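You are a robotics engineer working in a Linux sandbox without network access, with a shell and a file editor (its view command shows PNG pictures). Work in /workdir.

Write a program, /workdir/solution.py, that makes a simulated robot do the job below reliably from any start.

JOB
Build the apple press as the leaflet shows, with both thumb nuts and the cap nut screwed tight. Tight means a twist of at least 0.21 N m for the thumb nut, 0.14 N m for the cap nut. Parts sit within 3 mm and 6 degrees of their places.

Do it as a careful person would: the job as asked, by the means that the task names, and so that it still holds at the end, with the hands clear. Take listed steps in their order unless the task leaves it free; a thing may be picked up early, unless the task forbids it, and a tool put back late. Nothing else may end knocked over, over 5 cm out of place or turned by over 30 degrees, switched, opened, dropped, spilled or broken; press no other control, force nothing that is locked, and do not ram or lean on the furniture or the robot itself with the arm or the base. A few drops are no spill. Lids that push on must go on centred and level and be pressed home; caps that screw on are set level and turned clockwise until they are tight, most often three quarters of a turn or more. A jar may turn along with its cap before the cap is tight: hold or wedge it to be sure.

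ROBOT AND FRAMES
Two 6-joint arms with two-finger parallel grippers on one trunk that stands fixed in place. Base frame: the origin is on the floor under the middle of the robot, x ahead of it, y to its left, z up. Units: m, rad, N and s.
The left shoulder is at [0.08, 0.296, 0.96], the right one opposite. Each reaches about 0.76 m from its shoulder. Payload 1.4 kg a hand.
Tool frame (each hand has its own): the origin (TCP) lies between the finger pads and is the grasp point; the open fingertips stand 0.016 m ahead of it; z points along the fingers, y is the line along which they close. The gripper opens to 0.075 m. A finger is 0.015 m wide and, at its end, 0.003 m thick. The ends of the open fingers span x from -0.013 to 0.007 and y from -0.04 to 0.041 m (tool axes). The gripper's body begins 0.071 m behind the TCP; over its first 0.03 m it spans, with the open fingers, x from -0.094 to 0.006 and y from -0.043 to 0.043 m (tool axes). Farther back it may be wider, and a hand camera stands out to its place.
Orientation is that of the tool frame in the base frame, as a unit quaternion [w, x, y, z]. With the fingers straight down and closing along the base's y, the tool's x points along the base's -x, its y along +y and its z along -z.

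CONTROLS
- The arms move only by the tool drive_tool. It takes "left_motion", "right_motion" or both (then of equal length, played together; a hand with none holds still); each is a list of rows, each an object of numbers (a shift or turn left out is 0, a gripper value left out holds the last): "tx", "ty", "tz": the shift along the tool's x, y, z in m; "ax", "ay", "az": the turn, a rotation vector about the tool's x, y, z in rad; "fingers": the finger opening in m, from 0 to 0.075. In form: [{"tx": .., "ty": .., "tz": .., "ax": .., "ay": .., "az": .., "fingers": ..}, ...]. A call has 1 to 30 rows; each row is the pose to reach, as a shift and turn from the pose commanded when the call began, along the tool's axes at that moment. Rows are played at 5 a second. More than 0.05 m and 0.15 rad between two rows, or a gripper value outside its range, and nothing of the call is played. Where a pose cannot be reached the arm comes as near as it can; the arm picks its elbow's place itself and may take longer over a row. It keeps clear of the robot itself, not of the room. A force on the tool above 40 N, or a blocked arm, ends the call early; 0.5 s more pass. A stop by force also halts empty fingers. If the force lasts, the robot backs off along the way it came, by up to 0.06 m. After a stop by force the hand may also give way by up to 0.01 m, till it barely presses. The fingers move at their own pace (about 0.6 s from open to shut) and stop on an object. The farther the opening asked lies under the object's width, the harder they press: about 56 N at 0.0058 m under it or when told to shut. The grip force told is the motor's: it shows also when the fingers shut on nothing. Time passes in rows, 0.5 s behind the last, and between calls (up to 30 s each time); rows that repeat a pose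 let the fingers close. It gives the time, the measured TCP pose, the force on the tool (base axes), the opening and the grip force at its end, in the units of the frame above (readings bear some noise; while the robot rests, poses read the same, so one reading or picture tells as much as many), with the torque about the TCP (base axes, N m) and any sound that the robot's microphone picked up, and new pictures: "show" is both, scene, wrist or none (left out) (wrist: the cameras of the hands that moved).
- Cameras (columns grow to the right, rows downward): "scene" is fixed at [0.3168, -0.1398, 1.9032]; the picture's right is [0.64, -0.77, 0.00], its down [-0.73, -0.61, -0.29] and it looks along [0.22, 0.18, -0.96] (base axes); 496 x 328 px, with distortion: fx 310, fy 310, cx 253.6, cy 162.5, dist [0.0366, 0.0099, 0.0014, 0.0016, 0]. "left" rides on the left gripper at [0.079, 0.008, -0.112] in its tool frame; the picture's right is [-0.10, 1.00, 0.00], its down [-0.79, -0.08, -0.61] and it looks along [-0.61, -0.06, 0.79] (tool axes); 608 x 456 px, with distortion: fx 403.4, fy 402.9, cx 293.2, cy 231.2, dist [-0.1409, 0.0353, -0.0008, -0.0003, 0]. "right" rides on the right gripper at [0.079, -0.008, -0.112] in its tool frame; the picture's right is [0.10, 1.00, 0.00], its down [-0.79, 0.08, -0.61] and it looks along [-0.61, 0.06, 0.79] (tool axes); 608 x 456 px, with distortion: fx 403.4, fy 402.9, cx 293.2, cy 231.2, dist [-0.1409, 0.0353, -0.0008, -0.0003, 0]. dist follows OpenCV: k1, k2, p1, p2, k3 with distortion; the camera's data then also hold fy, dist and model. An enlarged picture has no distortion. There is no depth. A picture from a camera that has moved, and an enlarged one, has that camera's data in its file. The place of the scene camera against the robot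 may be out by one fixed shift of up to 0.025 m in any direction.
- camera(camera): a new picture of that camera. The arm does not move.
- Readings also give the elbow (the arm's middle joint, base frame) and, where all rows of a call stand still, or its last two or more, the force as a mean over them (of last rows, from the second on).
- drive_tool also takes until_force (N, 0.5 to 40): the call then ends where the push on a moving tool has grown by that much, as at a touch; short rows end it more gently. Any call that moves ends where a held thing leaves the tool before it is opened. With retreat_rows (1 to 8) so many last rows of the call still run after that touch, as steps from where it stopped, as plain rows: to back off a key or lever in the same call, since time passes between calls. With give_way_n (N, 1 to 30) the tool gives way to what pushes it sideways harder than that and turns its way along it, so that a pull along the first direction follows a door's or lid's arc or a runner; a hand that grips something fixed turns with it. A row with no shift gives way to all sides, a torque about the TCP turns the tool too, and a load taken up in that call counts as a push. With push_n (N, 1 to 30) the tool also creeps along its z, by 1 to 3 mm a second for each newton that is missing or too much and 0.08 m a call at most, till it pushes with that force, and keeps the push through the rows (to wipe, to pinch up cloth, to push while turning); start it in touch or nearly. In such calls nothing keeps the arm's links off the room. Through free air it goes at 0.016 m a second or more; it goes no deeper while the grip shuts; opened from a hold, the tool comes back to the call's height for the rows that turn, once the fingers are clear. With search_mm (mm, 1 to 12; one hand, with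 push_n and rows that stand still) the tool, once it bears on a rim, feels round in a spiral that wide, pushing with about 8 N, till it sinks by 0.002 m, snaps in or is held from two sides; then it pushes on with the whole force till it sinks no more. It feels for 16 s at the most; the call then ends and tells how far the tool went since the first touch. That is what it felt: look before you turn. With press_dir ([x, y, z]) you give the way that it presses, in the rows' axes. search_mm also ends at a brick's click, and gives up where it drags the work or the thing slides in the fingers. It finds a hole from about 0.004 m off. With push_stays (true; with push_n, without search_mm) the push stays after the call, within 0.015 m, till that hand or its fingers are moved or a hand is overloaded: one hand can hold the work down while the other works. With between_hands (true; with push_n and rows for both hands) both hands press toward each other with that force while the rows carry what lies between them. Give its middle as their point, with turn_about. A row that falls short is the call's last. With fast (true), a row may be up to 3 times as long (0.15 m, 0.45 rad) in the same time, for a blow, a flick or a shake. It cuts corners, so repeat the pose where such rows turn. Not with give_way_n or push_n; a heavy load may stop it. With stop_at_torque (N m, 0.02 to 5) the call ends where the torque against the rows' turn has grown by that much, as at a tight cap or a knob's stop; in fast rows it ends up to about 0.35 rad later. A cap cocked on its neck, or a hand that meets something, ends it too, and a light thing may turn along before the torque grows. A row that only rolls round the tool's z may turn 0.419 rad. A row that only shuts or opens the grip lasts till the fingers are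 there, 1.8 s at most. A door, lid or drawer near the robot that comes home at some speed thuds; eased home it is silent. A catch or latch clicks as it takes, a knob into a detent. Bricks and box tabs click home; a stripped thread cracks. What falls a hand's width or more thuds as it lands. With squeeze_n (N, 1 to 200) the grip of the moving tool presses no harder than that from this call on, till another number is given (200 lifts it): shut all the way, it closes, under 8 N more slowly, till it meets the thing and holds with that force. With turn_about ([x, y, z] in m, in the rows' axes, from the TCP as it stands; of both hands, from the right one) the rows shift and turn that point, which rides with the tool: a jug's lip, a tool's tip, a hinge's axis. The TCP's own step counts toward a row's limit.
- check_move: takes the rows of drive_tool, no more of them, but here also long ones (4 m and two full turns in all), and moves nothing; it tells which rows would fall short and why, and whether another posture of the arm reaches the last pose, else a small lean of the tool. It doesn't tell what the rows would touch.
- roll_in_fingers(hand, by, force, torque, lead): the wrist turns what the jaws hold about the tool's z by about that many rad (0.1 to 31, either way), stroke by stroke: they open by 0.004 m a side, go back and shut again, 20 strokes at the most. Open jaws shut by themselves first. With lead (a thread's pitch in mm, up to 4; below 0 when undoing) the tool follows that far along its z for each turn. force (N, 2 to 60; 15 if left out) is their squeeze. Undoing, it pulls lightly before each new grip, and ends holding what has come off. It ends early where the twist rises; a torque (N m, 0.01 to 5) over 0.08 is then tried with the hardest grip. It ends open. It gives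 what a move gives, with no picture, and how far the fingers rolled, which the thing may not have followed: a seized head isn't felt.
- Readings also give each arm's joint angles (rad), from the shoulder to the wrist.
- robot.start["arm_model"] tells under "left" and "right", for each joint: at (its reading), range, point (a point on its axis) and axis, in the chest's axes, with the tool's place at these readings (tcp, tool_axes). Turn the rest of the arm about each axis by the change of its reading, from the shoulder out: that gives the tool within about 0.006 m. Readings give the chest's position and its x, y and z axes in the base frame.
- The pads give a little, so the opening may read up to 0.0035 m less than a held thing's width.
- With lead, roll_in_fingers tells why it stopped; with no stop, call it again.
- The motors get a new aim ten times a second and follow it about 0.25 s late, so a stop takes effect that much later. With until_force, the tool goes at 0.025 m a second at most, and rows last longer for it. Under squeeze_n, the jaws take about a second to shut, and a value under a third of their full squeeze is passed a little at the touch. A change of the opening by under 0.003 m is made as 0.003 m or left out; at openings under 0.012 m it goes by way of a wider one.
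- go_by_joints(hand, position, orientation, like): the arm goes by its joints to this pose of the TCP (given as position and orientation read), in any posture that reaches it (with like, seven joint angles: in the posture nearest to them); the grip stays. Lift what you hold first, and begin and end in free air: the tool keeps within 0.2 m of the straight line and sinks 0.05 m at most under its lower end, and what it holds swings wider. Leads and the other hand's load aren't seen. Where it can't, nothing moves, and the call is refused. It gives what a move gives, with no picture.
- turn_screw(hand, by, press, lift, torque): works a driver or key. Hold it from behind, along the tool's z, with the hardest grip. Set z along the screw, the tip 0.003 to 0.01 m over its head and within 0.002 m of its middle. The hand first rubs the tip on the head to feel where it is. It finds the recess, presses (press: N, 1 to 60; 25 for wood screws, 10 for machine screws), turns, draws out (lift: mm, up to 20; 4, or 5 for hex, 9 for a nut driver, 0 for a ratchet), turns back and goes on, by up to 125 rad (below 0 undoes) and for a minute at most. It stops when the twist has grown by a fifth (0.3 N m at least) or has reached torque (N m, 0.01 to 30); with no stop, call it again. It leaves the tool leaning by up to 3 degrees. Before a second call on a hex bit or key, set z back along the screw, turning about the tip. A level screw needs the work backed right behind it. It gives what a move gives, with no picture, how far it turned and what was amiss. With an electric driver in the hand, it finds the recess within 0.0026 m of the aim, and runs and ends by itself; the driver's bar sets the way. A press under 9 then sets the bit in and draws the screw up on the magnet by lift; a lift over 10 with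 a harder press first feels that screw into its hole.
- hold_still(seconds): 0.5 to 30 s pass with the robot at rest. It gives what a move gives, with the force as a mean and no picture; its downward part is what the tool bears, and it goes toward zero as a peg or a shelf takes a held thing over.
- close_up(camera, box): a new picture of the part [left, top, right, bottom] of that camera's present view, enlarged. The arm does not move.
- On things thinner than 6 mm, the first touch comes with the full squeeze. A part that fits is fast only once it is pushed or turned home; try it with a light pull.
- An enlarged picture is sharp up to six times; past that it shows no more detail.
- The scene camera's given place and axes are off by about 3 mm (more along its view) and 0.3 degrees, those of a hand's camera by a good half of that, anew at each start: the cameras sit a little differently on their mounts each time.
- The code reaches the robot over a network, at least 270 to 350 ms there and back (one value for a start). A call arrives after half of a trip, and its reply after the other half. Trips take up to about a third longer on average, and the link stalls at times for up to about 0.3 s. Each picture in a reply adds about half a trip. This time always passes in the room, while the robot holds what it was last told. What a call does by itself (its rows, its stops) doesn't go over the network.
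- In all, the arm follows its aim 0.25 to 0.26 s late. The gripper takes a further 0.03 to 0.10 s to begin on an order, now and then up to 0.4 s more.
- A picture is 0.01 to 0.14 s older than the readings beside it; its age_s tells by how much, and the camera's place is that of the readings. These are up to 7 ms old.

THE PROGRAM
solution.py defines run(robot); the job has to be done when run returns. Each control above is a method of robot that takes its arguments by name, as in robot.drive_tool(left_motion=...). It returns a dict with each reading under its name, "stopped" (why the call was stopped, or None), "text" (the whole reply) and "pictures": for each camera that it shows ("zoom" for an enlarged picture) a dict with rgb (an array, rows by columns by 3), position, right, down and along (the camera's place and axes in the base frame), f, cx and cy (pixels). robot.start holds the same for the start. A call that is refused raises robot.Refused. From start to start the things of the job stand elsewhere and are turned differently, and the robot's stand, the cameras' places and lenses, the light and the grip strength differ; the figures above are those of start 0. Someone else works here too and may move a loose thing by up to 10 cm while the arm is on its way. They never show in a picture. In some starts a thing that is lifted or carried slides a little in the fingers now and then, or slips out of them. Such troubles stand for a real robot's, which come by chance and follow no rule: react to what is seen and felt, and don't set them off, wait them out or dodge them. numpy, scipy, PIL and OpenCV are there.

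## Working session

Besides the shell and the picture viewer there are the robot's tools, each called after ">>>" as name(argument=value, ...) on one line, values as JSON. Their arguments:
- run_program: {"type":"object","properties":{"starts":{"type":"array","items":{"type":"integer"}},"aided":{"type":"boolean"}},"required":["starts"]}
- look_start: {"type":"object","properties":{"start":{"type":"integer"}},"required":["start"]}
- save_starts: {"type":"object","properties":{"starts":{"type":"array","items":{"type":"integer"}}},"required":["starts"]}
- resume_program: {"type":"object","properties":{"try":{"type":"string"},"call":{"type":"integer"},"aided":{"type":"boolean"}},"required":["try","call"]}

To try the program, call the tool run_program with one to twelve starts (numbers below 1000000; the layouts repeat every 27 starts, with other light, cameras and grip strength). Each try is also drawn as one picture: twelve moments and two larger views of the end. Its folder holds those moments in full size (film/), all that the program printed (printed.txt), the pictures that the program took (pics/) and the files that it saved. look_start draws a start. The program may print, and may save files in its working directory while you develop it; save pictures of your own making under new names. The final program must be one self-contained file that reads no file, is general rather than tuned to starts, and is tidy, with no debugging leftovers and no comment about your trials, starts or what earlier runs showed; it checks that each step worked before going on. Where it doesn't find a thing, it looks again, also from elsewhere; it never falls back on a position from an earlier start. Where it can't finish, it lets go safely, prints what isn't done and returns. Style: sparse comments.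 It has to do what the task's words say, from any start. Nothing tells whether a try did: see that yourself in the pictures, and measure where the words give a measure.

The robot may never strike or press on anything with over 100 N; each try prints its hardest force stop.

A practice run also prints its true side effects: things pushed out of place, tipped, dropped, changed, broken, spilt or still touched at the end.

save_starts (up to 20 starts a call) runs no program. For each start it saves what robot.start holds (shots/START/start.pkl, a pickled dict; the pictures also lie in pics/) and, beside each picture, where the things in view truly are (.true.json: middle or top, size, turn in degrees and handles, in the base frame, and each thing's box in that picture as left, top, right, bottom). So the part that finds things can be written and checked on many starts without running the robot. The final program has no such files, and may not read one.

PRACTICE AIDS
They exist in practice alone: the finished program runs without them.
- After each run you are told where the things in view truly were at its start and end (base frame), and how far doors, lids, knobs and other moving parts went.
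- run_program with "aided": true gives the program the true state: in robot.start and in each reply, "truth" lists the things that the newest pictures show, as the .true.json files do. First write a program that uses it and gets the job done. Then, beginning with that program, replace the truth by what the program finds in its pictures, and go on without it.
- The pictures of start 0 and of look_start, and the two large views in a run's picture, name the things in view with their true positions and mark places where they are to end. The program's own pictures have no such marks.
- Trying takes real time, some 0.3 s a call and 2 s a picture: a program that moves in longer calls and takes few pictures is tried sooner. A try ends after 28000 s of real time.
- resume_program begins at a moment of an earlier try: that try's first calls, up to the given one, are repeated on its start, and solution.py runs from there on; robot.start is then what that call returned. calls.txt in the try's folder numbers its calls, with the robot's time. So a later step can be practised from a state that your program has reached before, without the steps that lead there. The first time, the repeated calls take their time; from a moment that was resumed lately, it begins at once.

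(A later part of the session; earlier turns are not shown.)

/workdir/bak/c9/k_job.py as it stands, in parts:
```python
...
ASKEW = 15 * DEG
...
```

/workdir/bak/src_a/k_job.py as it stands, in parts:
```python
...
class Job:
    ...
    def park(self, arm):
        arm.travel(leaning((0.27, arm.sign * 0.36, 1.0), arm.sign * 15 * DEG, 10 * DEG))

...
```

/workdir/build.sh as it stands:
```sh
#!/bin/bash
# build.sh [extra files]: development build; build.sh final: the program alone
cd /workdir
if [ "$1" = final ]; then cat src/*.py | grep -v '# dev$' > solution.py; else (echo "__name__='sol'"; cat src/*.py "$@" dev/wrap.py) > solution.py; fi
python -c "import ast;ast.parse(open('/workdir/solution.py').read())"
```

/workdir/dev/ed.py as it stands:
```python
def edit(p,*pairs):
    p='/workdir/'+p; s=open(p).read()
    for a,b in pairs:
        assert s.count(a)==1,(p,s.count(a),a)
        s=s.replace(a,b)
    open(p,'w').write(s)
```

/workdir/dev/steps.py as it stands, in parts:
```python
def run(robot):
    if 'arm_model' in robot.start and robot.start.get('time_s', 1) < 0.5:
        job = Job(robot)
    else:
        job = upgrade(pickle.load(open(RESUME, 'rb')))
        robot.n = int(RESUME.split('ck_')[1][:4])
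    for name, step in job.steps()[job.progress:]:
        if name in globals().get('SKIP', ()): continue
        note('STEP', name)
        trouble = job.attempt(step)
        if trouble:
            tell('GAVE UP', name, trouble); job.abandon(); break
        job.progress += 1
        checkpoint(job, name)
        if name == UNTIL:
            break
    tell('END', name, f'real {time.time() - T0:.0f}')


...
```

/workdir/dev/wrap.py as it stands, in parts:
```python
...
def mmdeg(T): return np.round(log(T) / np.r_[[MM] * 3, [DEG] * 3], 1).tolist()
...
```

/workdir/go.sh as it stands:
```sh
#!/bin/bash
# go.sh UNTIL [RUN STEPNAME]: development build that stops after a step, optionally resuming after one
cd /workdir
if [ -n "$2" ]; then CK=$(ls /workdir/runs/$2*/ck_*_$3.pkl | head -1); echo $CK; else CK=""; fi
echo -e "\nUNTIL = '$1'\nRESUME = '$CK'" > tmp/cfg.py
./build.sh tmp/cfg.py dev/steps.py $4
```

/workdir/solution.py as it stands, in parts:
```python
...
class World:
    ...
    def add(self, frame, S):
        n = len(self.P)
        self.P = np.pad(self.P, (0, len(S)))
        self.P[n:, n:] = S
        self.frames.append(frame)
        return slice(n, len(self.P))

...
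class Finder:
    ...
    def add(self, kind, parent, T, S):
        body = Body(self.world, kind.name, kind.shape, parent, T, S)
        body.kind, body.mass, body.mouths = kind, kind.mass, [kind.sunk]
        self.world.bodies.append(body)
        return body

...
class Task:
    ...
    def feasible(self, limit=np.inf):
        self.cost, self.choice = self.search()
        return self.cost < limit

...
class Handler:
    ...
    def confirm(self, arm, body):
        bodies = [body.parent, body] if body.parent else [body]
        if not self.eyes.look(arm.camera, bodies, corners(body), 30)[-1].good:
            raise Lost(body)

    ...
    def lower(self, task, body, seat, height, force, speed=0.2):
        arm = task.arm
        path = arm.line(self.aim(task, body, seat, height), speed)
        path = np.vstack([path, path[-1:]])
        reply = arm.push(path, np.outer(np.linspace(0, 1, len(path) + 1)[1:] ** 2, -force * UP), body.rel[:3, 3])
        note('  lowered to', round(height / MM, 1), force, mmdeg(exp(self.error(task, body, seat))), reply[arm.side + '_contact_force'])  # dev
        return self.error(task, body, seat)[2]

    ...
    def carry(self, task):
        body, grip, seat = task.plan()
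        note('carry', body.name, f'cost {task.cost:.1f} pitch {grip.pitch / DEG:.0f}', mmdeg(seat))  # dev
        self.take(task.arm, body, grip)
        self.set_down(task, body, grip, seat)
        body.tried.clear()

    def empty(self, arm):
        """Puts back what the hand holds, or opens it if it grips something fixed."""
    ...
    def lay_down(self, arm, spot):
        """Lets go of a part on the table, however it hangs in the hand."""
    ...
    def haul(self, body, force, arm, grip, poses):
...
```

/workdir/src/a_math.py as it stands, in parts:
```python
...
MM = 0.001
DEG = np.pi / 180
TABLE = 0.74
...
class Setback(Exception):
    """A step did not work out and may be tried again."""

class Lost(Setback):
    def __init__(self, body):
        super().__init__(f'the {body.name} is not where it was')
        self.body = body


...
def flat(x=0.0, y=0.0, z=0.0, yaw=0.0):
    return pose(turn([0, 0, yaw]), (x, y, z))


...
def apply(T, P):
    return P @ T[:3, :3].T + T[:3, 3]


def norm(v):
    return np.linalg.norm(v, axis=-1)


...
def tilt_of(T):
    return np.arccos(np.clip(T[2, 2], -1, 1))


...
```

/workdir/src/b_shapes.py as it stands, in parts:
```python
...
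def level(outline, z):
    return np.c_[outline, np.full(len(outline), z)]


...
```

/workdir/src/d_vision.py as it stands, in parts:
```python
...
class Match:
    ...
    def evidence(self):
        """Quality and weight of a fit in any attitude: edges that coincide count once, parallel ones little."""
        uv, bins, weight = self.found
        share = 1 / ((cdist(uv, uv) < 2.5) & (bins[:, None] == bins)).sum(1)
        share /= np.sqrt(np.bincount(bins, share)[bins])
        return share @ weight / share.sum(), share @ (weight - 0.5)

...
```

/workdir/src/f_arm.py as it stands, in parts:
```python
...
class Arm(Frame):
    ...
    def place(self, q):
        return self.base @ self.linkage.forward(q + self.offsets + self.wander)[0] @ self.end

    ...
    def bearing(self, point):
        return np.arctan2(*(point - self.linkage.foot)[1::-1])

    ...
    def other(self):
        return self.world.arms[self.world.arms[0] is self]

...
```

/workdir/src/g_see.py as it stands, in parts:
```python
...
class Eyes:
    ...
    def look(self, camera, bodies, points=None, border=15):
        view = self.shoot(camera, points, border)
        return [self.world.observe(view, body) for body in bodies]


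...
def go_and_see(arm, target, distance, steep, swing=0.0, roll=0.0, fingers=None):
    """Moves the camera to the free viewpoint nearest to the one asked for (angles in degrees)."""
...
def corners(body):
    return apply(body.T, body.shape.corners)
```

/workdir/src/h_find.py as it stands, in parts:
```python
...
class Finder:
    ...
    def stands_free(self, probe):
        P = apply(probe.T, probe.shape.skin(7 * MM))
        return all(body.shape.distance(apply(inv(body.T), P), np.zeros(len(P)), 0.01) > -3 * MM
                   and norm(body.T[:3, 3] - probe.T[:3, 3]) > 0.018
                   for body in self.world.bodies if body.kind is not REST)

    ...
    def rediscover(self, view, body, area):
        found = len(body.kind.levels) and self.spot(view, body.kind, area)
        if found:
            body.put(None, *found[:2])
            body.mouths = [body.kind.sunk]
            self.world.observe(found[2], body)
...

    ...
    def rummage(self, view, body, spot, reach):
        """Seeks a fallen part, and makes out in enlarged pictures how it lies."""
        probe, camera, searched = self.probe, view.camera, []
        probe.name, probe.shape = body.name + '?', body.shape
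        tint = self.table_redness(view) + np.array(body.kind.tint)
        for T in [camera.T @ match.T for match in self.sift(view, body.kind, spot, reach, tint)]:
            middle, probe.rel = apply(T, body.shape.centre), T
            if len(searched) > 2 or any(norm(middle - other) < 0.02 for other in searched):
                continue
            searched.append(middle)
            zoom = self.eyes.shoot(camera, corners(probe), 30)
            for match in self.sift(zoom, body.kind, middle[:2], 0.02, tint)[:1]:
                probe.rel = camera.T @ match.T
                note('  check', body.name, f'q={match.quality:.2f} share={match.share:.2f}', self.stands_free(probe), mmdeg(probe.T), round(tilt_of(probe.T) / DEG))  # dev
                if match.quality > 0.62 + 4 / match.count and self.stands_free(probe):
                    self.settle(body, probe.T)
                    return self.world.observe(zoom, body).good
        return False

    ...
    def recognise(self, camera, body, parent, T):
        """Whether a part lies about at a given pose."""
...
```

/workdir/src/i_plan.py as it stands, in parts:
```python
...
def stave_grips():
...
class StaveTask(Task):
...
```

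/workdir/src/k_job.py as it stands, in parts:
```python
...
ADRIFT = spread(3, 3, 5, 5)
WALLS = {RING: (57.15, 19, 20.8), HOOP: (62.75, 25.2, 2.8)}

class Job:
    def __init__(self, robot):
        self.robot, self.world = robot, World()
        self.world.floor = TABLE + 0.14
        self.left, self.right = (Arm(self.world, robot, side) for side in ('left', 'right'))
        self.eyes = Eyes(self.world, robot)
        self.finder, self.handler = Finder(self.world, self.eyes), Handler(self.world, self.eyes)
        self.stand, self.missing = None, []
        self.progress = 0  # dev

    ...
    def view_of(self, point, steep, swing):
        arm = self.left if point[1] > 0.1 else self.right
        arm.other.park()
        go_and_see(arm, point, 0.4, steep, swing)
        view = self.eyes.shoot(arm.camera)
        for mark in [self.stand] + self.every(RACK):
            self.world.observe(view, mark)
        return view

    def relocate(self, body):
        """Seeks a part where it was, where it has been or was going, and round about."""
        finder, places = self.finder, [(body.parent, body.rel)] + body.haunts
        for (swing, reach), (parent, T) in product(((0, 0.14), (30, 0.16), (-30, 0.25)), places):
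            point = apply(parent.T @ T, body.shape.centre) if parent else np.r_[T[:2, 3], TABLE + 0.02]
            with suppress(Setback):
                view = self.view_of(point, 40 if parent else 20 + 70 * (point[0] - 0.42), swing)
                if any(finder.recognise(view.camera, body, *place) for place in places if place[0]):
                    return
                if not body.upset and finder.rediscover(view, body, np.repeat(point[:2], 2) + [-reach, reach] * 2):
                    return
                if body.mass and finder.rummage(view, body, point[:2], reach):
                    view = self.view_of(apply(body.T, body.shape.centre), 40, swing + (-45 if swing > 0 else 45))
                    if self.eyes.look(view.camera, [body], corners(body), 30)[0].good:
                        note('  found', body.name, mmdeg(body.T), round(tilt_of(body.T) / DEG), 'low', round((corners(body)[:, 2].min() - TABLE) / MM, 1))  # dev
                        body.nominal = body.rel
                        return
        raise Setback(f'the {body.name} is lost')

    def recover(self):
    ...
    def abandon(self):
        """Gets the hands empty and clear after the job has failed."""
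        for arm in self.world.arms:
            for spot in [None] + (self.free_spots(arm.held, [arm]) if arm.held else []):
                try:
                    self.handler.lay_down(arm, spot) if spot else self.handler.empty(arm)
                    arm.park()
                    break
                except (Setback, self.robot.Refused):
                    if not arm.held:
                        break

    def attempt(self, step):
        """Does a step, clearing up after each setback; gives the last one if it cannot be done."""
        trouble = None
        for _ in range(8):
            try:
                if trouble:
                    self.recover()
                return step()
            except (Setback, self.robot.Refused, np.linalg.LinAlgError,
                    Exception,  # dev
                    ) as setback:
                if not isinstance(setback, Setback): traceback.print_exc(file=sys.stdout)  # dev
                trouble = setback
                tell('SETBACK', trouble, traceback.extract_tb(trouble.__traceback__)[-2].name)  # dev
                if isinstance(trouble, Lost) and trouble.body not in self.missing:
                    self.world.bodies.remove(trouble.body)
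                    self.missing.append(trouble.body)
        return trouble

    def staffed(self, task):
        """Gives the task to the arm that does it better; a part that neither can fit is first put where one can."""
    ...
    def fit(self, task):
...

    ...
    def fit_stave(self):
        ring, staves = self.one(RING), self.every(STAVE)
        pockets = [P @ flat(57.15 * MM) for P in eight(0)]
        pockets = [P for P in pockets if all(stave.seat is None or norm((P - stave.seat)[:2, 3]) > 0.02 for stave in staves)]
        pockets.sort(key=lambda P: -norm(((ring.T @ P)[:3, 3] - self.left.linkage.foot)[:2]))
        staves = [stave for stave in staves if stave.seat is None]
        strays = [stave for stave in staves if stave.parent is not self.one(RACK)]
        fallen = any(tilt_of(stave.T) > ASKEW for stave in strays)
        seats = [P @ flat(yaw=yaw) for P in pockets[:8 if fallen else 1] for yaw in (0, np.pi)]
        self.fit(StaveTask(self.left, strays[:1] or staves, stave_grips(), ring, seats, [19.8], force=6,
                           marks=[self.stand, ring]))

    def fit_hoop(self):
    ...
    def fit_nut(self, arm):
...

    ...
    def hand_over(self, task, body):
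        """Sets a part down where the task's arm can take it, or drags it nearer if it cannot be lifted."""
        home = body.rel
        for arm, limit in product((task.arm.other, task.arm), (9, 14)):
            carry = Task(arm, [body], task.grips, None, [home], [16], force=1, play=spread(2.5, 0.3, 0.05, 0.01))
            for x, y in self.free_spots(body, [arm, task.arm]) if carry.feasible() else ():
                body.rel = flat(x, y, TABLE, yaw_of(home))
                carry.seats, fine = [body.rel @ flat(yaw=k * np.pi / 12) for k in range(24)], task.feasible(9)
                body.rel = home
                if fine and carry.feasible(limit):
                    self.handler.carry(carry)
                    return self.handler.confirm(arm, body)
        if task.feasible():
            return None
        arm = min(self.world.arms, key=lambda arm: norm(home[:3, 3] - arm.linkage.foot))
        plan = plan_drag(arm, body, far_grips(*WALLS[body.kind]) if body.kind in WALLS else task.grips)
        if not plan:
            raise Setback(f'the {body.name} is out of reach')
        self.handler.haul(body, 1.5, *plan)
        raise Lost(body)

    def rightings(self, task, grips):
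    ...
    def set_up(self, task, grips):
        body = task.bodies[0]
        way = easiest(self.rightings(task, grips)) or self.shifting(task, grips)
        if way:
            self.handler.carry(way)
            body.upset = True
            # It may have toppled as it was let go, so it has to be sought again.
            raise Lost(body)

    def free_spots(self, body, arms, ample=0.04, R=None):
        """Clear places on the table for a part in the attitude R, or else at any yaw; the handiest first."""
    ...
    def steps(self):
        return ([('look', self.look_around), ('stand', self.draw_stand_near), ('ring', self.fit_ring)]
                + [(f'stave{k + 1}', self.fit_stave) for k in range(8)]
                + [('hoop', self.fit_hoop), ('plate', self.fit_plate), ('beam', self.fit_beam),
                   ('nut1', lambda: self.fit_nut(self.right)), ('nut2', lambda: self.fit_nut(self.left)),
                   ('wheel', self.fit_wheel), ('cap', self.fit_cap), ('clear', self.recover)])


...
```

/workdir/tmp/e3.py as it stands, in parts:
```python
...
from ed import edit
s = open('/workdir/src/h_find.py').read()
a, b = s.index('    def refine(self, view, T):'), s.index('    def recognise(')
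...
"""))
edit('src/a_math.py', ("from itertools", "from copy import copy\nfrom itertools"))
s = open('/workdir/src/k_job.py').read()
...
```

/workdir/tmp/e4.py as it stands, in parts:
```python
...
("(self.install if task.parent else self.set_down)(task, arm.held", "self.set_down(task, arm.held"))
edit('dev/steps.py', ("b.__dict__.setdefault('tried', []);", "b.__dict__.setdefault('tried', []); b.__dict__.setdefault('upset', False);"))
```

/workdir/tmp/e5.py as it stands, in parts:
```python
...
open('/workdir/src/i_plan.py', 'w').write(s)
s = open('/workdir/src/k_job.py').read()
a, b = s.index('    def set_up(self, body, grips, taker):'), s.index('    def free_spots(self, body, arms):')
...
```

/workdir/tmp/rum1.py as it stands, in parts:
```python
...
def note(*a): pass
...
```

```bash
cd /workdir; mkdir -p bak/c10; cp src/*.py bak/c10/; cat dev/ed.py; cat > tmp/e41.py <<'EOF'
exec(open('/workdir/dev/ed.py').read())
edit('src/a_math.py',
('''class Lost(Setback):
''', '''class Impasse(Setback):
    """Trying again will not help."""


class Lost(Setback):
    """A part has to be sought again."""

'''))
edit('src/h_find.py',
('''                if match.quality > 0.62 + 4 / match.count and self.stands_free(probe):
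''', '''                if min(match.quality - 4 / match.count, match.evidence()[0]) > 0.62 and self.stands_free(probe):
'''),
('''f'q={match.quality:.2f} share={match.share:.2f}', self.stands_free''', '''f'q={match.quality:.2f} e={match.evidence()[0]:.2f} share={match.share:.2f}', self.stands_free'''))
edit('src/k_job.py',
('''        arm.other.park()
        go_and_see(arm, point, 0.4, steep, swing)
''', '''        arm.other.park()
        go_and_see(arm, point + 0.05 * flat(yaw=arm.bearing(point) + swing * DEG)[:3, 0], 0.42, steep, swing)
'''),
('''        """Seeks a part where it was, where it has been or was going, and round about."""
        finder, places = self.finder, [(body.parent, body.rel)] + body.haunts
        for (swing, reach), (parent, T) in product(((0, 0.14), (30, 0.16), (-30, 0.25)), places):
            point = apply(parent.T @ T, body.shape.centre) if parent else np.r_[T[:2, 3], TABLE + 0.02]
            with suppress(Setback):
                view = self.view_of(point, 40 if parent else 20 + 70 * (point[0] - 0.42), swing)
                if any(finder.recognise(view.camera, body, *place) for place in places if place[0]):
                    return
                if not body.upset and finder.rediscover(view, body, np.repeat(point[:2], 2) + [-reach, reach] * 2):
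                    return
                if body.mass and finder.rummage(view, body, point[:2], reach):
                    view = self.view_of(apply(body.T, body.shape.centre), 40, swing + (-45 if swing > 0 else 45))
                    if self.eyes.look(view.camera, [body], corners(body), 30)[0].good:
                        note('  found', body.name, mmdeg(body.T), round(tilt_of(body.T) / DEG), 'low', round((corners(body)[:, 2].min() - TABLE) / MM, 1))  # dev
                        body.nominal = body.rel
                        return
        raise Setback(f'the {body.name} is lost')
''', '''        """Seeks a part where it was, where it has been or was going, and then all over the table."""
        places = [(body.parent, body.rel)] + body.haunts
        near = [apply(parent.T @ T, body.shape.centre) if parent else np.r_[T[:2, 3], TABLE + 0.02]
                for parent, T in places]
        far = sorted(level(np.array(TABLE_SPOTS), TABLE + 0.02), key=lambda point: norm(point - near[0]))
        for swing, points in ((0, near), (30, near), (0, far[:4]), (-30, near), (0, far[4:])):
            for point in points:
                with suppress(Setback):
                    if self.seek(body, point, swing, [place for place in places if place[0]]):
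                        return
        raise Impasse(f'the {body.name} is lost')

    def seek(self, body, point, swing, seats, reach=0.15):
        """Looks for a part in its seats, then standing near a point, then lying there in any attitude."""
        finder = self.finder
        view = self.view_of(point, 40 if point[2] > TABLE + 0.025 else 20 + 70 * (point[0] - 0.42), swing)
        if any(finder.recognise(view.camera, body, *seat) for seat in seats):
            return True
        if not body.upset and finder.rediscover(view, body, np.repeat(point[:2], 2) + [-reach, reach] * 2):
            return True
        if not body.mass or not finder.rummage(view, body, point[:2], reach):
            return False
        view = self.view_of(apply(body.T, body.shape.centre), 40, swing + (-45 if swing > 0 else 45))
        match = self.eyes.look(view.camera, [body], corners(body), 30)[0]
        note('  found', body.name, match.good, mmdeg(body.T), round(tilt_of(body.T) / DEG), 'low', round((corners(body)[:, 2].min() - TABLE) / MM, 1))  # dev
        body.nominal = body.rel
        return match.good and match.surprise < 7
'''),
('''WALLS = {''', '''TABLE_SPOTS = list(product((0.42, 0.66), (-0.42, -0.21, 0, 0.21, 0.42)))
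WALLS = {'''),
('''            except (Setback, self.robot.Refused, np.linalg.LinAlgError,
                    Exception,  # dev
                    ) as setback:
                if not isinstance(setback, Setback): traceback.print_exc(file=sys.stdout)  # dev
''', '''            except Impasse as impasse:
                return impasse
            except (Setback, self.robot.Refused, np.linalg.LinAlgError) as setback:
                if not isinstance(setback, Setback): traceback.print_exc(file=sys.stdout)  # dev
'''),
('''        fallen = any(tilt_of(stave.T) > ASKEW for stave in strays)
        seats = [P @ flat(yaw=yaw) for P in pockets[:8 if fallen else 1] for yaw in (0, np.pi)]
        self.fit(StaveTask(self.left, strays[:1] or staves, stave_grips(), ring, seats, [19.8], force=6,
                           marks=[self.stand, ring]))
''', '''        for bodies in filter(None, (strays[:1], [stave for stave in staves if stave not in strays])):
            choice = pockets if tilt_of(bodies[0].T) > ASKEW else pockets[:1]
            seats = [P @ flat(yaw=yaw) for P in choice for yaw in (0, np.pi)]
            task = self.staffed(StaveTask(self.left, bodies, stave_grips(), ring, seats, [19.8], force=6,
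                                          marks=[self.stand, ring]))
            if task.cost < np.inf:
                return self.handler.fit(task)
        raise Lost(strays[0]) if strays else Setback('no stave can be gripped')
'''))
EOF
python tmp/e41.py; grep -n "def level" -A4 src/b_shapes.py; cat src/b_shapes.py | sed -n 1,172p
```

```text
def edit(p,*pairs):
    p='/workdir/'+p; s=open(p).read()
    for a,b in pairs:
        assert s.count(a)==1,(p,s.count(a),a)
        s=s.replace(a,b)
    open(p,'w').write(s)
16:def level(outline, z):
17-    return np.c_[outline, np.full(len(outline), z)]
18-
19-
20-def turned(outline, a):
# ---------------------------------------------------------------- shapes

def ngon(r, n=12, x=0.0, y=0.0, phase=0.0):
    a = phase + np.arange(n) * 2 * np.pi / n
    return np.c_[x + r * np.cos(a), y + r * np.sin(a)]


def octagon(half):
    return ngon(half / np.cos(np.pi / 8), 8, phase=np.pi / 8)


def rect(hx, hy, x=0.0, y=0.0):
    return np.array([[x + hx, y + hy], [x - hx, y + hy], [x - hx, y - hy], [x + hx, y - hy]], float)


def level(outline, z):
    return np.c_[outline, np.full(len(outline), z)]


def turned(outline, a):
    return outline @ turn([0, 0, a])[:2, :2].T


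class Shape:
    """The edges and convex solids of a thing, given in mm and kept in m."""

    def __init__(self):
        self.lines, self.circles, self.cones, self.tori, self.hulls = [], [], [], [], []

    def edge(self, a, b):
        self.lines.append(np.array([a, b], float) * MM)

    def loop(self, outline, z):
        P = level(outline, z)
        for a, b in zip(P, np.roll(P, -1, 0)):
            self.edge(a, b)

    def circle(self, r, z, x=0.0, y=0.0):
        self.circles.append(np.array([x, y, z, r]) * MM)

    def solid(self, *corners):
        self.hulls.append(np.vstack(corners) * MM)

    def prism(self, outline, z0, z1, top=None, ends=(0, 1), ribs=True):
        top = outline if top is None else top
        self.solid(level(outline, z0), level(top, z1))
        for end in ends:
            self.loop((outline, top)[end], (z0, z1)[end])
        if ribs:
            for a, b in zip(level(outline, z0), level(top, z1)):
                self.edge(a, b)

    def cylinder(self, r, z0, z1, x=0.0, y=0.0, ends=(0, 1), solid=True):
        self.cones.append(np.array([x, y, z0, z1, r]) * MM)
        if solid:
            self.solid(level(ngon(r, 16, x, y), z0), level(ngon(r, 16, x, y), z1))
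        for end in ends:
            self.circle(r, (z0, z1)[end], x, y)

    def tube(self, outer, inner, z0, z1, skip=()):
        for k in range(len(outer)):
            if k not in skip:
                piece = np.array([outer[k - 1], outer[k], inner[k], inner[k - 1]])
                self.solid(level(piece, z0), level(piece, z1))

    def done(self):
        self.lines = np.array(self.lines).reshape(-1, 2, 3)
        self.circles = np.array(self.circles).reshape(-1, 4)
        hulls = [ConvexHull(H) for H in self.hulls]
        faces = [np.unique(np.round(H.equations, 7), axis=0) for H in hulls]
        self.faces = np.array([np.resize(F, (max(map(len, faces)), 4)) for F in faces])
        self.low = np.array([H.min(0) for H in self.hulls])
        self.high = np.array([H.max(0) for H in self.hulls])
        self.corners = np.vstack(self.hulls)
        self.centre = (self.low.min(0) + self.high.max(0)) / 2
        self.radius = norm(self.corners - self.centre).max()
        self.sides = ConvexHull(self.corners - self.centre).equations
        self._triangles = np.vstack([H.points[H.simplices] for H in hulls])
        self._skins = {}
        return self

    def skin(self, step):
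        """Points spread over the surface."""
        if step not in self._skins:
            points = []
            for a, b, c in self._triangles:
                n = int(max(norm(b - a), norm(c - a), norm(c - b)) / (0.7 * step)) + 1
                i, j = np.triu_indices(n + 1)
                points.append(a + np.outer(i, b - a) / n + np.outer(j - i, c - a) / n)
            P = np.vstack([self.corners] + points)
            keep = np.unique(np.round(P / step).astype(int) @ [1, 1 << 10, 1 << 20], return_index=True)[1]
            self._skins[step] = np.vstack([np.unique(self.corners, axis=0), P[keep[keep >= len(self.corners)]]])
        return self._skins[step]

    def doubt(self, T, S):
        """A covariance about the middle, turned from the room's axes to those of the pose."""
        A = adjoint(pose(T[:3, :3].T, self.centre))
        return A @ S @ A.T

    def lying(self, R, spot=(0, 0)):
        """The pose in which it touches the table, with its middle over a spot."""
        return pose(R, np.r_[spot - (R @ self.centre)[:2], TABLE - (self.corners @ R[2]).min()])

    def toppled(self, R):
        """The attitude that it takes on the side below its middle."""
        down = R @ self.sides[np.argmax(self.sides[:, :3] @ R[2] / self.sides[:, 3]), :3]
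        axis = np.cross(UP, down)
        return turn(axis / (norm(axis) + 1e-12) * np.arctan2(norm(axis), -down[2])) @ R

    def outline(self, eye, step):
        """Points and directions along every edge and silhouette, and the edge that each is on."""
        lines = [self.lines]
        for x, y, z0, z1, r in self.cones:
            d = np.hypot(eye[0] - x, eye[1] - y)
            if d > r:
                for side in (-1, 1):
                    a = np.arctan2(eye[1] - y, eye[0] - x) + side * np.arccos(r / d)
                    lines.append([[[x + r * np.cos(a), y + r * np.sin(a), z] for z in (z0, z1)]])
        lines = np.vstack(lines)
        along = lines[:, 1] - lines[:, 0]
        i, t = self._divide(norm(along), step)
        P, D, E = [lines[i, 0] + t[:, None] * along[i]], [along[i] / norm(along[i])[:, None]], [i]
        i, t = self._divide(2 * np.pi * self.circles[:, 3], step)
        out = np.c_[np.cos(2 * np.pi * t), np.sin(2 * np.pi * t), 0 * t]
        P.append(self.circles[i, :3] + self.circles[i, 3:] * out)
        D.append(np.cross(UP, out))
        E.append(len(lines) + i)
        for R, r, z in self.tori:
            out = level(ngon(1, int(2 * np.pi * R / step) + 1), 0)
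            core = R * out + z * UP
            across, height = ((eye - core) * out).sum(1), eye[2] - z
            for side in (-1, 1):
                b = np.arctan2(height, across) + side * np.arccos(np.minimum(r / np.hypot(height, across), 1))
                P.append(core + r * (np.cos(b)[:, None] * out + np.sin(b)[:, None] * UP))
                D.append(np.cross(UP, out))
                E.append(np.full(len(out), len(lines) + len(self.circles) + len(E)))
        return np.vstack(P), np.vstack(D), np.concatenate(E)

    @staticmethod
    def _divide(lengths, step):
        n = (lengths / step + 0.7).astype(int)
        i = np.repeat(np.arange(len(n)), n)
        return i, (np.arange(len(i)) - (np.cumsum(n) - n)[i] + 0.5) / n[i]

    def hides(self, P, eye, grow=-0.3 * MM):
        """Which of the points lie behind this shape, seen from the eye."""
        V = eye - P
        C = (self.low + self.high) / 2 - eye
        nearest = np.clip(-(V @ C.T) / (V * V).sum(1)[:, None], 0, 1)
        gap = (C * C).sum(1) + 2 * nearest * (V @ C.T) + nearest ** 2 * (V * V).sum(1)[:, None]
        i, k = np.nonzero(gap < (norm(self.high - self.low) / 2 + abs(grow)) ** 2)
        F = self.faces[k]
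        a = np.einsum('nfc,nc->nf', F[..., :3], P[i]) + F[..., 3] - grow
        b = np.einsum('nfc,nc->nf', F[..., :3], V[i])
        b[np.abs(b) < 1e-9] = 1e-9
        enter = np.where(b < 0, -a / b, 0).max(1, initial=0)
        leave = np.where(b > 0, -a / b, 1).min(1, initial=1)
        hidden = np.zeros(len(P), bool)
        hidden[i[enter < leave]] = True
        return hidden

    def distance(self, P, radii, cap):
        """The least distance of the spheres from this shape, up to the cap."""
        near = norm(np.maximum(np.maximum(self.low.min(0) - P, P - self.high.max(0)), 0)) < cap + radii
        P, radii = P[near], radii[near]
        box = norm(np.maximum(np.maximum(self.low - P[:, None], P[:, None] - self.high), 0))
        i, k = np.nonzero(box < cap + radii[:, None])
        F = self.faces[k]
        d = (np.einsum('nfc,nc->nf', F[..., :3], P[i]) + F[..., 3]).max(1, initial=-1)
        return (np.where(d > 0, np.maximum(d, box[i, k]), d) - radii[i]).min(initial=cap)
```

```bash
cd /workdir; cat > tmp/e42.py <<'EOF'
exec(open('/workdir/dev/ed.py').read())
edit('src/k_job.py',
('''            if task.cost < np.inf:
                return self.handler.fit(task)
''', '''            if task.cost < np.inf or bodies[0].parent is ring:
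                return self.handler.fit(task)
'''),
('''            except (Setback, self.robot.Refused, np.linalg.LinAlgError) as setback:
''', '''            except Exception as setback:
'''),
('''            for spot in [None] + (self.free_spots(arm.held, [arm]) if arm.held else []):
                try:
                    self.handler.lay_down(arm, spot) if spot else self.handler.empty(arm)
                    arm.park()
                    break
                except (Setback, self.robot.Refused):
                    if not arm.held:
                        break
''', '''            with suppress(Setback, self.robot.Refused):
                self.handler.empty(arm)
            spots = self.free_spots(arm.held, [arm]) if arm.held else []
            while spots and arm.held:
                with suppress(Setback, self.robot.Refused):
                    self.handler.lay_down(arm, spots.pop(0))
            with suppress(Setback, self.robot.Refused):
                arm.park()
'''),
('''        self.stand, self.missing = None, []
''', '''        self.stand, self.surely_table, self.missing = None, None, []
'''),
('''        """Sets a part down where the task's arm can take it, or drags it nearer if it cannot be lifted."""
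''', '''        """Sets a part down where the task's arm can take it, or drags it nearer if neither can lift it."""
'''),
('''                    self.handler.carry(carry)
                    return self.handler.confirm(arm, body)
        if task.feasible():
            return None
''', '''                    self.handler.carry(carry)
                    self.handler.confirm(arm, body)
                    return
        if task.feasible():
            return
'''),
('''        self.handler.haul(body, 1.5, *plan)
        raise Lost(body)
''', '''        self.handler.haul(body, 1.5, *plan)
        raise Lost(body)  # A dragged part may have slid anywhere.
'''),
('''            # It may have toppled as it was let go, so it has to be sought again.
            raise Lost(body)
''', '''            raise Lost(body)  # It may have toppled as it was let go.
'''),
('''        return ([('look', self.look_around), ('stand', self.draw_stand_near), ('ring', self.fit_ring)]
                + [(f'stave{k + 1}', self.fit_stave) for k in range(8)]
                + [('hoop', self.fit_hoop), ('plate', self.fit_plate), ('beam', self.fit_beam),
                   ('nut1', lambda: self.fit_nut(self.right)), ('nut2', lambda: self.fit_nut(self.left)),
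                   ('wheel', self.fit_wheel), ('cap', self.fit_cap), ('clear', self.recover)])
''', '''        return [('finding the parts', self.look_around),
                ('drawing the stand near', self.draw_stand_near),
                ('ring', self.fit_ring),
                *((f'stave {k}', self.fit_stave) for k in range(1, 9)),
                ('hoop', self.fit_hoop),
                ('plate', self.fit_plate),
                ('beam', self.fit_beam),
                ('first thumb nut', lambda: self.fit_nut(self.right)),
                ('second thumb nut', lambda: self.fit_nut(self.left)),
                ('wheel', self.fit_wheel),
                ('cap nut', self.fit_cap),
                ('taking the hands away', self.recover)]
'''))
edit('dev/steps.py', ('''    for name, step in job.steps()[job.progress:]:
''', '''    NAMES = ['look', 'stand', 'ring'] + [f'stave{k}' for k in range(1, 9)] + 'hoop plate beam nut1 nut2 wheel cap clear'.split()
    for name, (_, step) in list(zip(NAMES, job.steps()))[job.progress:]:
'''))
EOF
python tmp/e42.py; grep -rn "steps()" tmp/*.py dev/*.py | head; ./build.sh final; wc solution.py; awk 'length>120' solution.py | wc -l; python -m pyflakes solution.py 2>&1 | head; cat tmp/dry3.py
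```

```text
tmp/dr4.py:11:    print(job.attempt(job.steps()[job.progress][1])); Handler.line_up=old
tmp/dry3.py:44:    for name, step in job.steps()[job.progress:][:int(sys.argv[3])]:
tmp/e.py:67:("    for name, step in job.steps()[job.progress:]:\n", "    for name, step in job.steps()[job.progress:]:\n        if name in globals().get('SKIP', ()): continue\n"))
tmp/e42.py:71:edit('dev/steps.py', ('''    for name, step in job.steps()[job.progress:]:
tmp/e42.py:73:    for name, (_, step) in list(zip(NAMES, job.steps()))[job.progress:]:
tmp/fe.py:35:            try: job.steps()[job.progress][1]()
tmp/old.py:2266:    for name, step in job.steps()[job.progress:]:
tmp/r4.py:13:for name, step in job.steps()[job.progress:][:1]:
dev/drop.py:29:    for name, step in job.steps():
dev/steps.py:10:    for name, (_, step) in list(zip(NAMES, job.steps()))[job.progress:]:
  2757  15611 128445 solution.py
20
python3.13: No module named pyflakes
exec(open('/workdir/dev/off.py').read())
# dry run on an ideal robot from a checkpoint
class Ideal:
    class Refused(Exception): pass
    start = {}
    def reply(self):
        r = {'stopped': None, 'text': '', 'time_s': 0}
        for a in self.job.world.arms:
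            T = moved(a.linkage.forward(self.q[a.side])[0], a.linkage.foot)
            r.update({a.side + '_position': T[:3, 3], a.side + '_orientation': to_quaternion(T[:3, :3]), a.side + '_grip_width': self.w[a.side], a.side + '_grasp_force': 0, a.side + '_contact_force': [0, 0, 0], a.side + '_mean force': [0, 0, 0], a.side + '_wrist_torque': [0, 0, 0]})
        return r
    def drive_tool(self, **kw):
        for a in self.job.world.arms:
            rows = kw.get(a.side + '_motion')
            if rows:
                T0 = a.linkage.forward(a.command)[0]
                for row in rows:
                    c = a.linkage.inverse(T0 @ exp(np.array([row[k] for k in ('tx', 'ty', 'tz', 'ax', 'ay', 'az')])))[0]
                    q = self.q[a.side]; d = a.drag(q, 0); c = c - d * a.bias - a.load(q); d = d * a.friction
                    self.q[a.side] = np.clip(q, c - d, c + d)
                    if 'fingers' in row: self.w[a.side] = row['fingers'] or self.job.last_width
        return self.reply()
    def go_by_joints(self, **kw): return self.reply()
    def hold_still(self, **kw): return self.reply()
    def camera(self, **kw): return {'text': ''}
def dry(ck):
    rb = Ideal(); _m.ROBOT = Recorder(rb); job = rb.job = pickle.load(open(glob.glob(ck)[0], 'rb'))
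    upgrade(job)
    rb.q = {a.side: a.q.copy() for a in job.world.arms}; rb.w = {a.side: a.width for a in job.world.arms}
    Screwing.tighten = lambda self: None
    osw = Handler.swing
    Handler.swing = lambda self, task, *a: min(osw(self, task, *a), task.entry if isinstance(task, ScrewTask) else 9)
    class M: good = True; quality = 0.9; count = 100; surprise = 0; share = 1
    class V:
        def __init__(s, c): s.camera = c
    Eyes.shoot = lambda self, c, *a, **k: V(c)
    World.observe = lambda self, *a, **k: M
    oc = Handler.close
    def close(self, arm, grip, *a, **k): job.last_width = grip.width - MM; return oc(self, arm, grip, *a, **k)
    Handler.close = close
    return job
if sys.argv[1:]:
    job = dry(f'/workdir/runs/{sys.argv[1]}*/ck_*_{sys.argv[2]}.pkl')
    for name, step in job.steps()[job.progress:][:int(sys.argv[3])]:
        t = time.process_time(); note('STEP', name); step(); print('cpu', time.process_time() - t)
```

```bash
cd /workdir; cat > tmp/undef.py <<'EOF'
import ast, builtins, sys, symtable
src = open('/workdir/solution.py').read()
tab = symtable.symtable(src, 'solution.py', 'exec')
top = {s.get_name() for s in tab.get_symbols() if s.is_assigned() or s.is_imported() or s.is_namespace()}
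used = set()
def walk(t):
    for s in t.get_symbols():
        if s.is_referenced() and (s.is_global() or t is tab):
            used.add(s.get_name())
            if s.get_name() not in top and not hasattr(builtins, s.get_name()): print('undefined', s.get_name(), t.get_name(), t.get_lineno())
    if t.get_type() == 'function' or str(t.get_type()).endswith('FUNCTION') or 'function' in str(t.get_type()).lower():
        inner = set()
        def free(c):
            for x in c.get_children():
                inner.update(s.get_name() for s in x.get_symbols() if s.is_free()); free(x)
        free(t)
        for s in t.get_symbols():
            if s.is_local() and not s.is_referenced() and s.get_name() not in inner and s.get_name() not in ('_', 'self', '.0'): print('unused local', s.get_name(), t.get_name(), t.get_lineno())
    for c in t.get_children(): walk(c)
walk(tab)
print('unused top', sorted(top - used))
tree = ast.parse(src)
attrs = {n.attr for n in ast.walk(tree) if isinstance(n, ast.Attribute) and isinstance(n.ctx, ast.Load)}
print('unused methods', [f.name for c in ast.walk(tree) if isinstance(c, ast.ClassDef) for f in c.body if isinstance(f, ast.FunctionDef) and f.name not in attrs and not f.name.startswith('__')])
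print('unread attrs', sorted({n.attr for n in ast.walk(tree) if isinstance(n, ast.Attribute) and isinstance(n.ctx, ast.Store)} - attrs))
EOF
python tmp/undef.py; ./go.sh clear; cd tmp/w1; timeout 500 python ../dry3.py 039_start5 ring 2 | tail -5
```

```text
unused local a outline 236
unused local body screens 731
unused local origin send 1017
unused local at resample 1068
unused local along resample 1068
unused local point leads 1116
unused local p free 1182
unused local view look 1274
unused local ahead stand_by 1302
unused local layer proposals 1378
unused local mask __init__ 1407
unused local jitter proposals 1455
unused local T unexplained 1509
unused local radius wall_grips 1664
unused local z wall_grips 1664
unused local width wall_grips 1664
unused local radius far_grips 1669
unused local z far_grips 1669
unused local width far_grips 1669
unused local z round_grips 1676
unused local width round_grips 1676
unused local spare round_grips 1676
unused local phase round_grips 1676
unused local pitch stave_grips 1681
unused local ahead stave_grips 1681
unused local least all_round 1696
unused local grip choices 1747
unused local grip choices 1806
unused local tilt choices 1806
unused local free stroke 1833
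unused local others gaps_along 1889
unused local ahead plan_drag 1917
unused local reply close 1974
unused local points views 2005
unused local reply lower 2030
unused local shift haul 2253
unused local reply haul 2253
unused local stud twist 2280
unused local kind every 2416
unused local taken rightings 2671
unused local z eight 2744
unused local name run 2748
unused top ['run']
unused methods []
unread attrs []
[26] 0s   drive_tool: None 
[27] 0s   drive_tool: None 
[27] 0s   error [-0.0, -0.0, 0.0, 0.0, 0.0, 0.0] sd [0.6 0.6 1.  1.  1.  1. ]
[27] 0s   placed stave [0.0, 0.0, 0.0, 0.0, 0.0, 0.0]
cpu 3.2153824870000003
```

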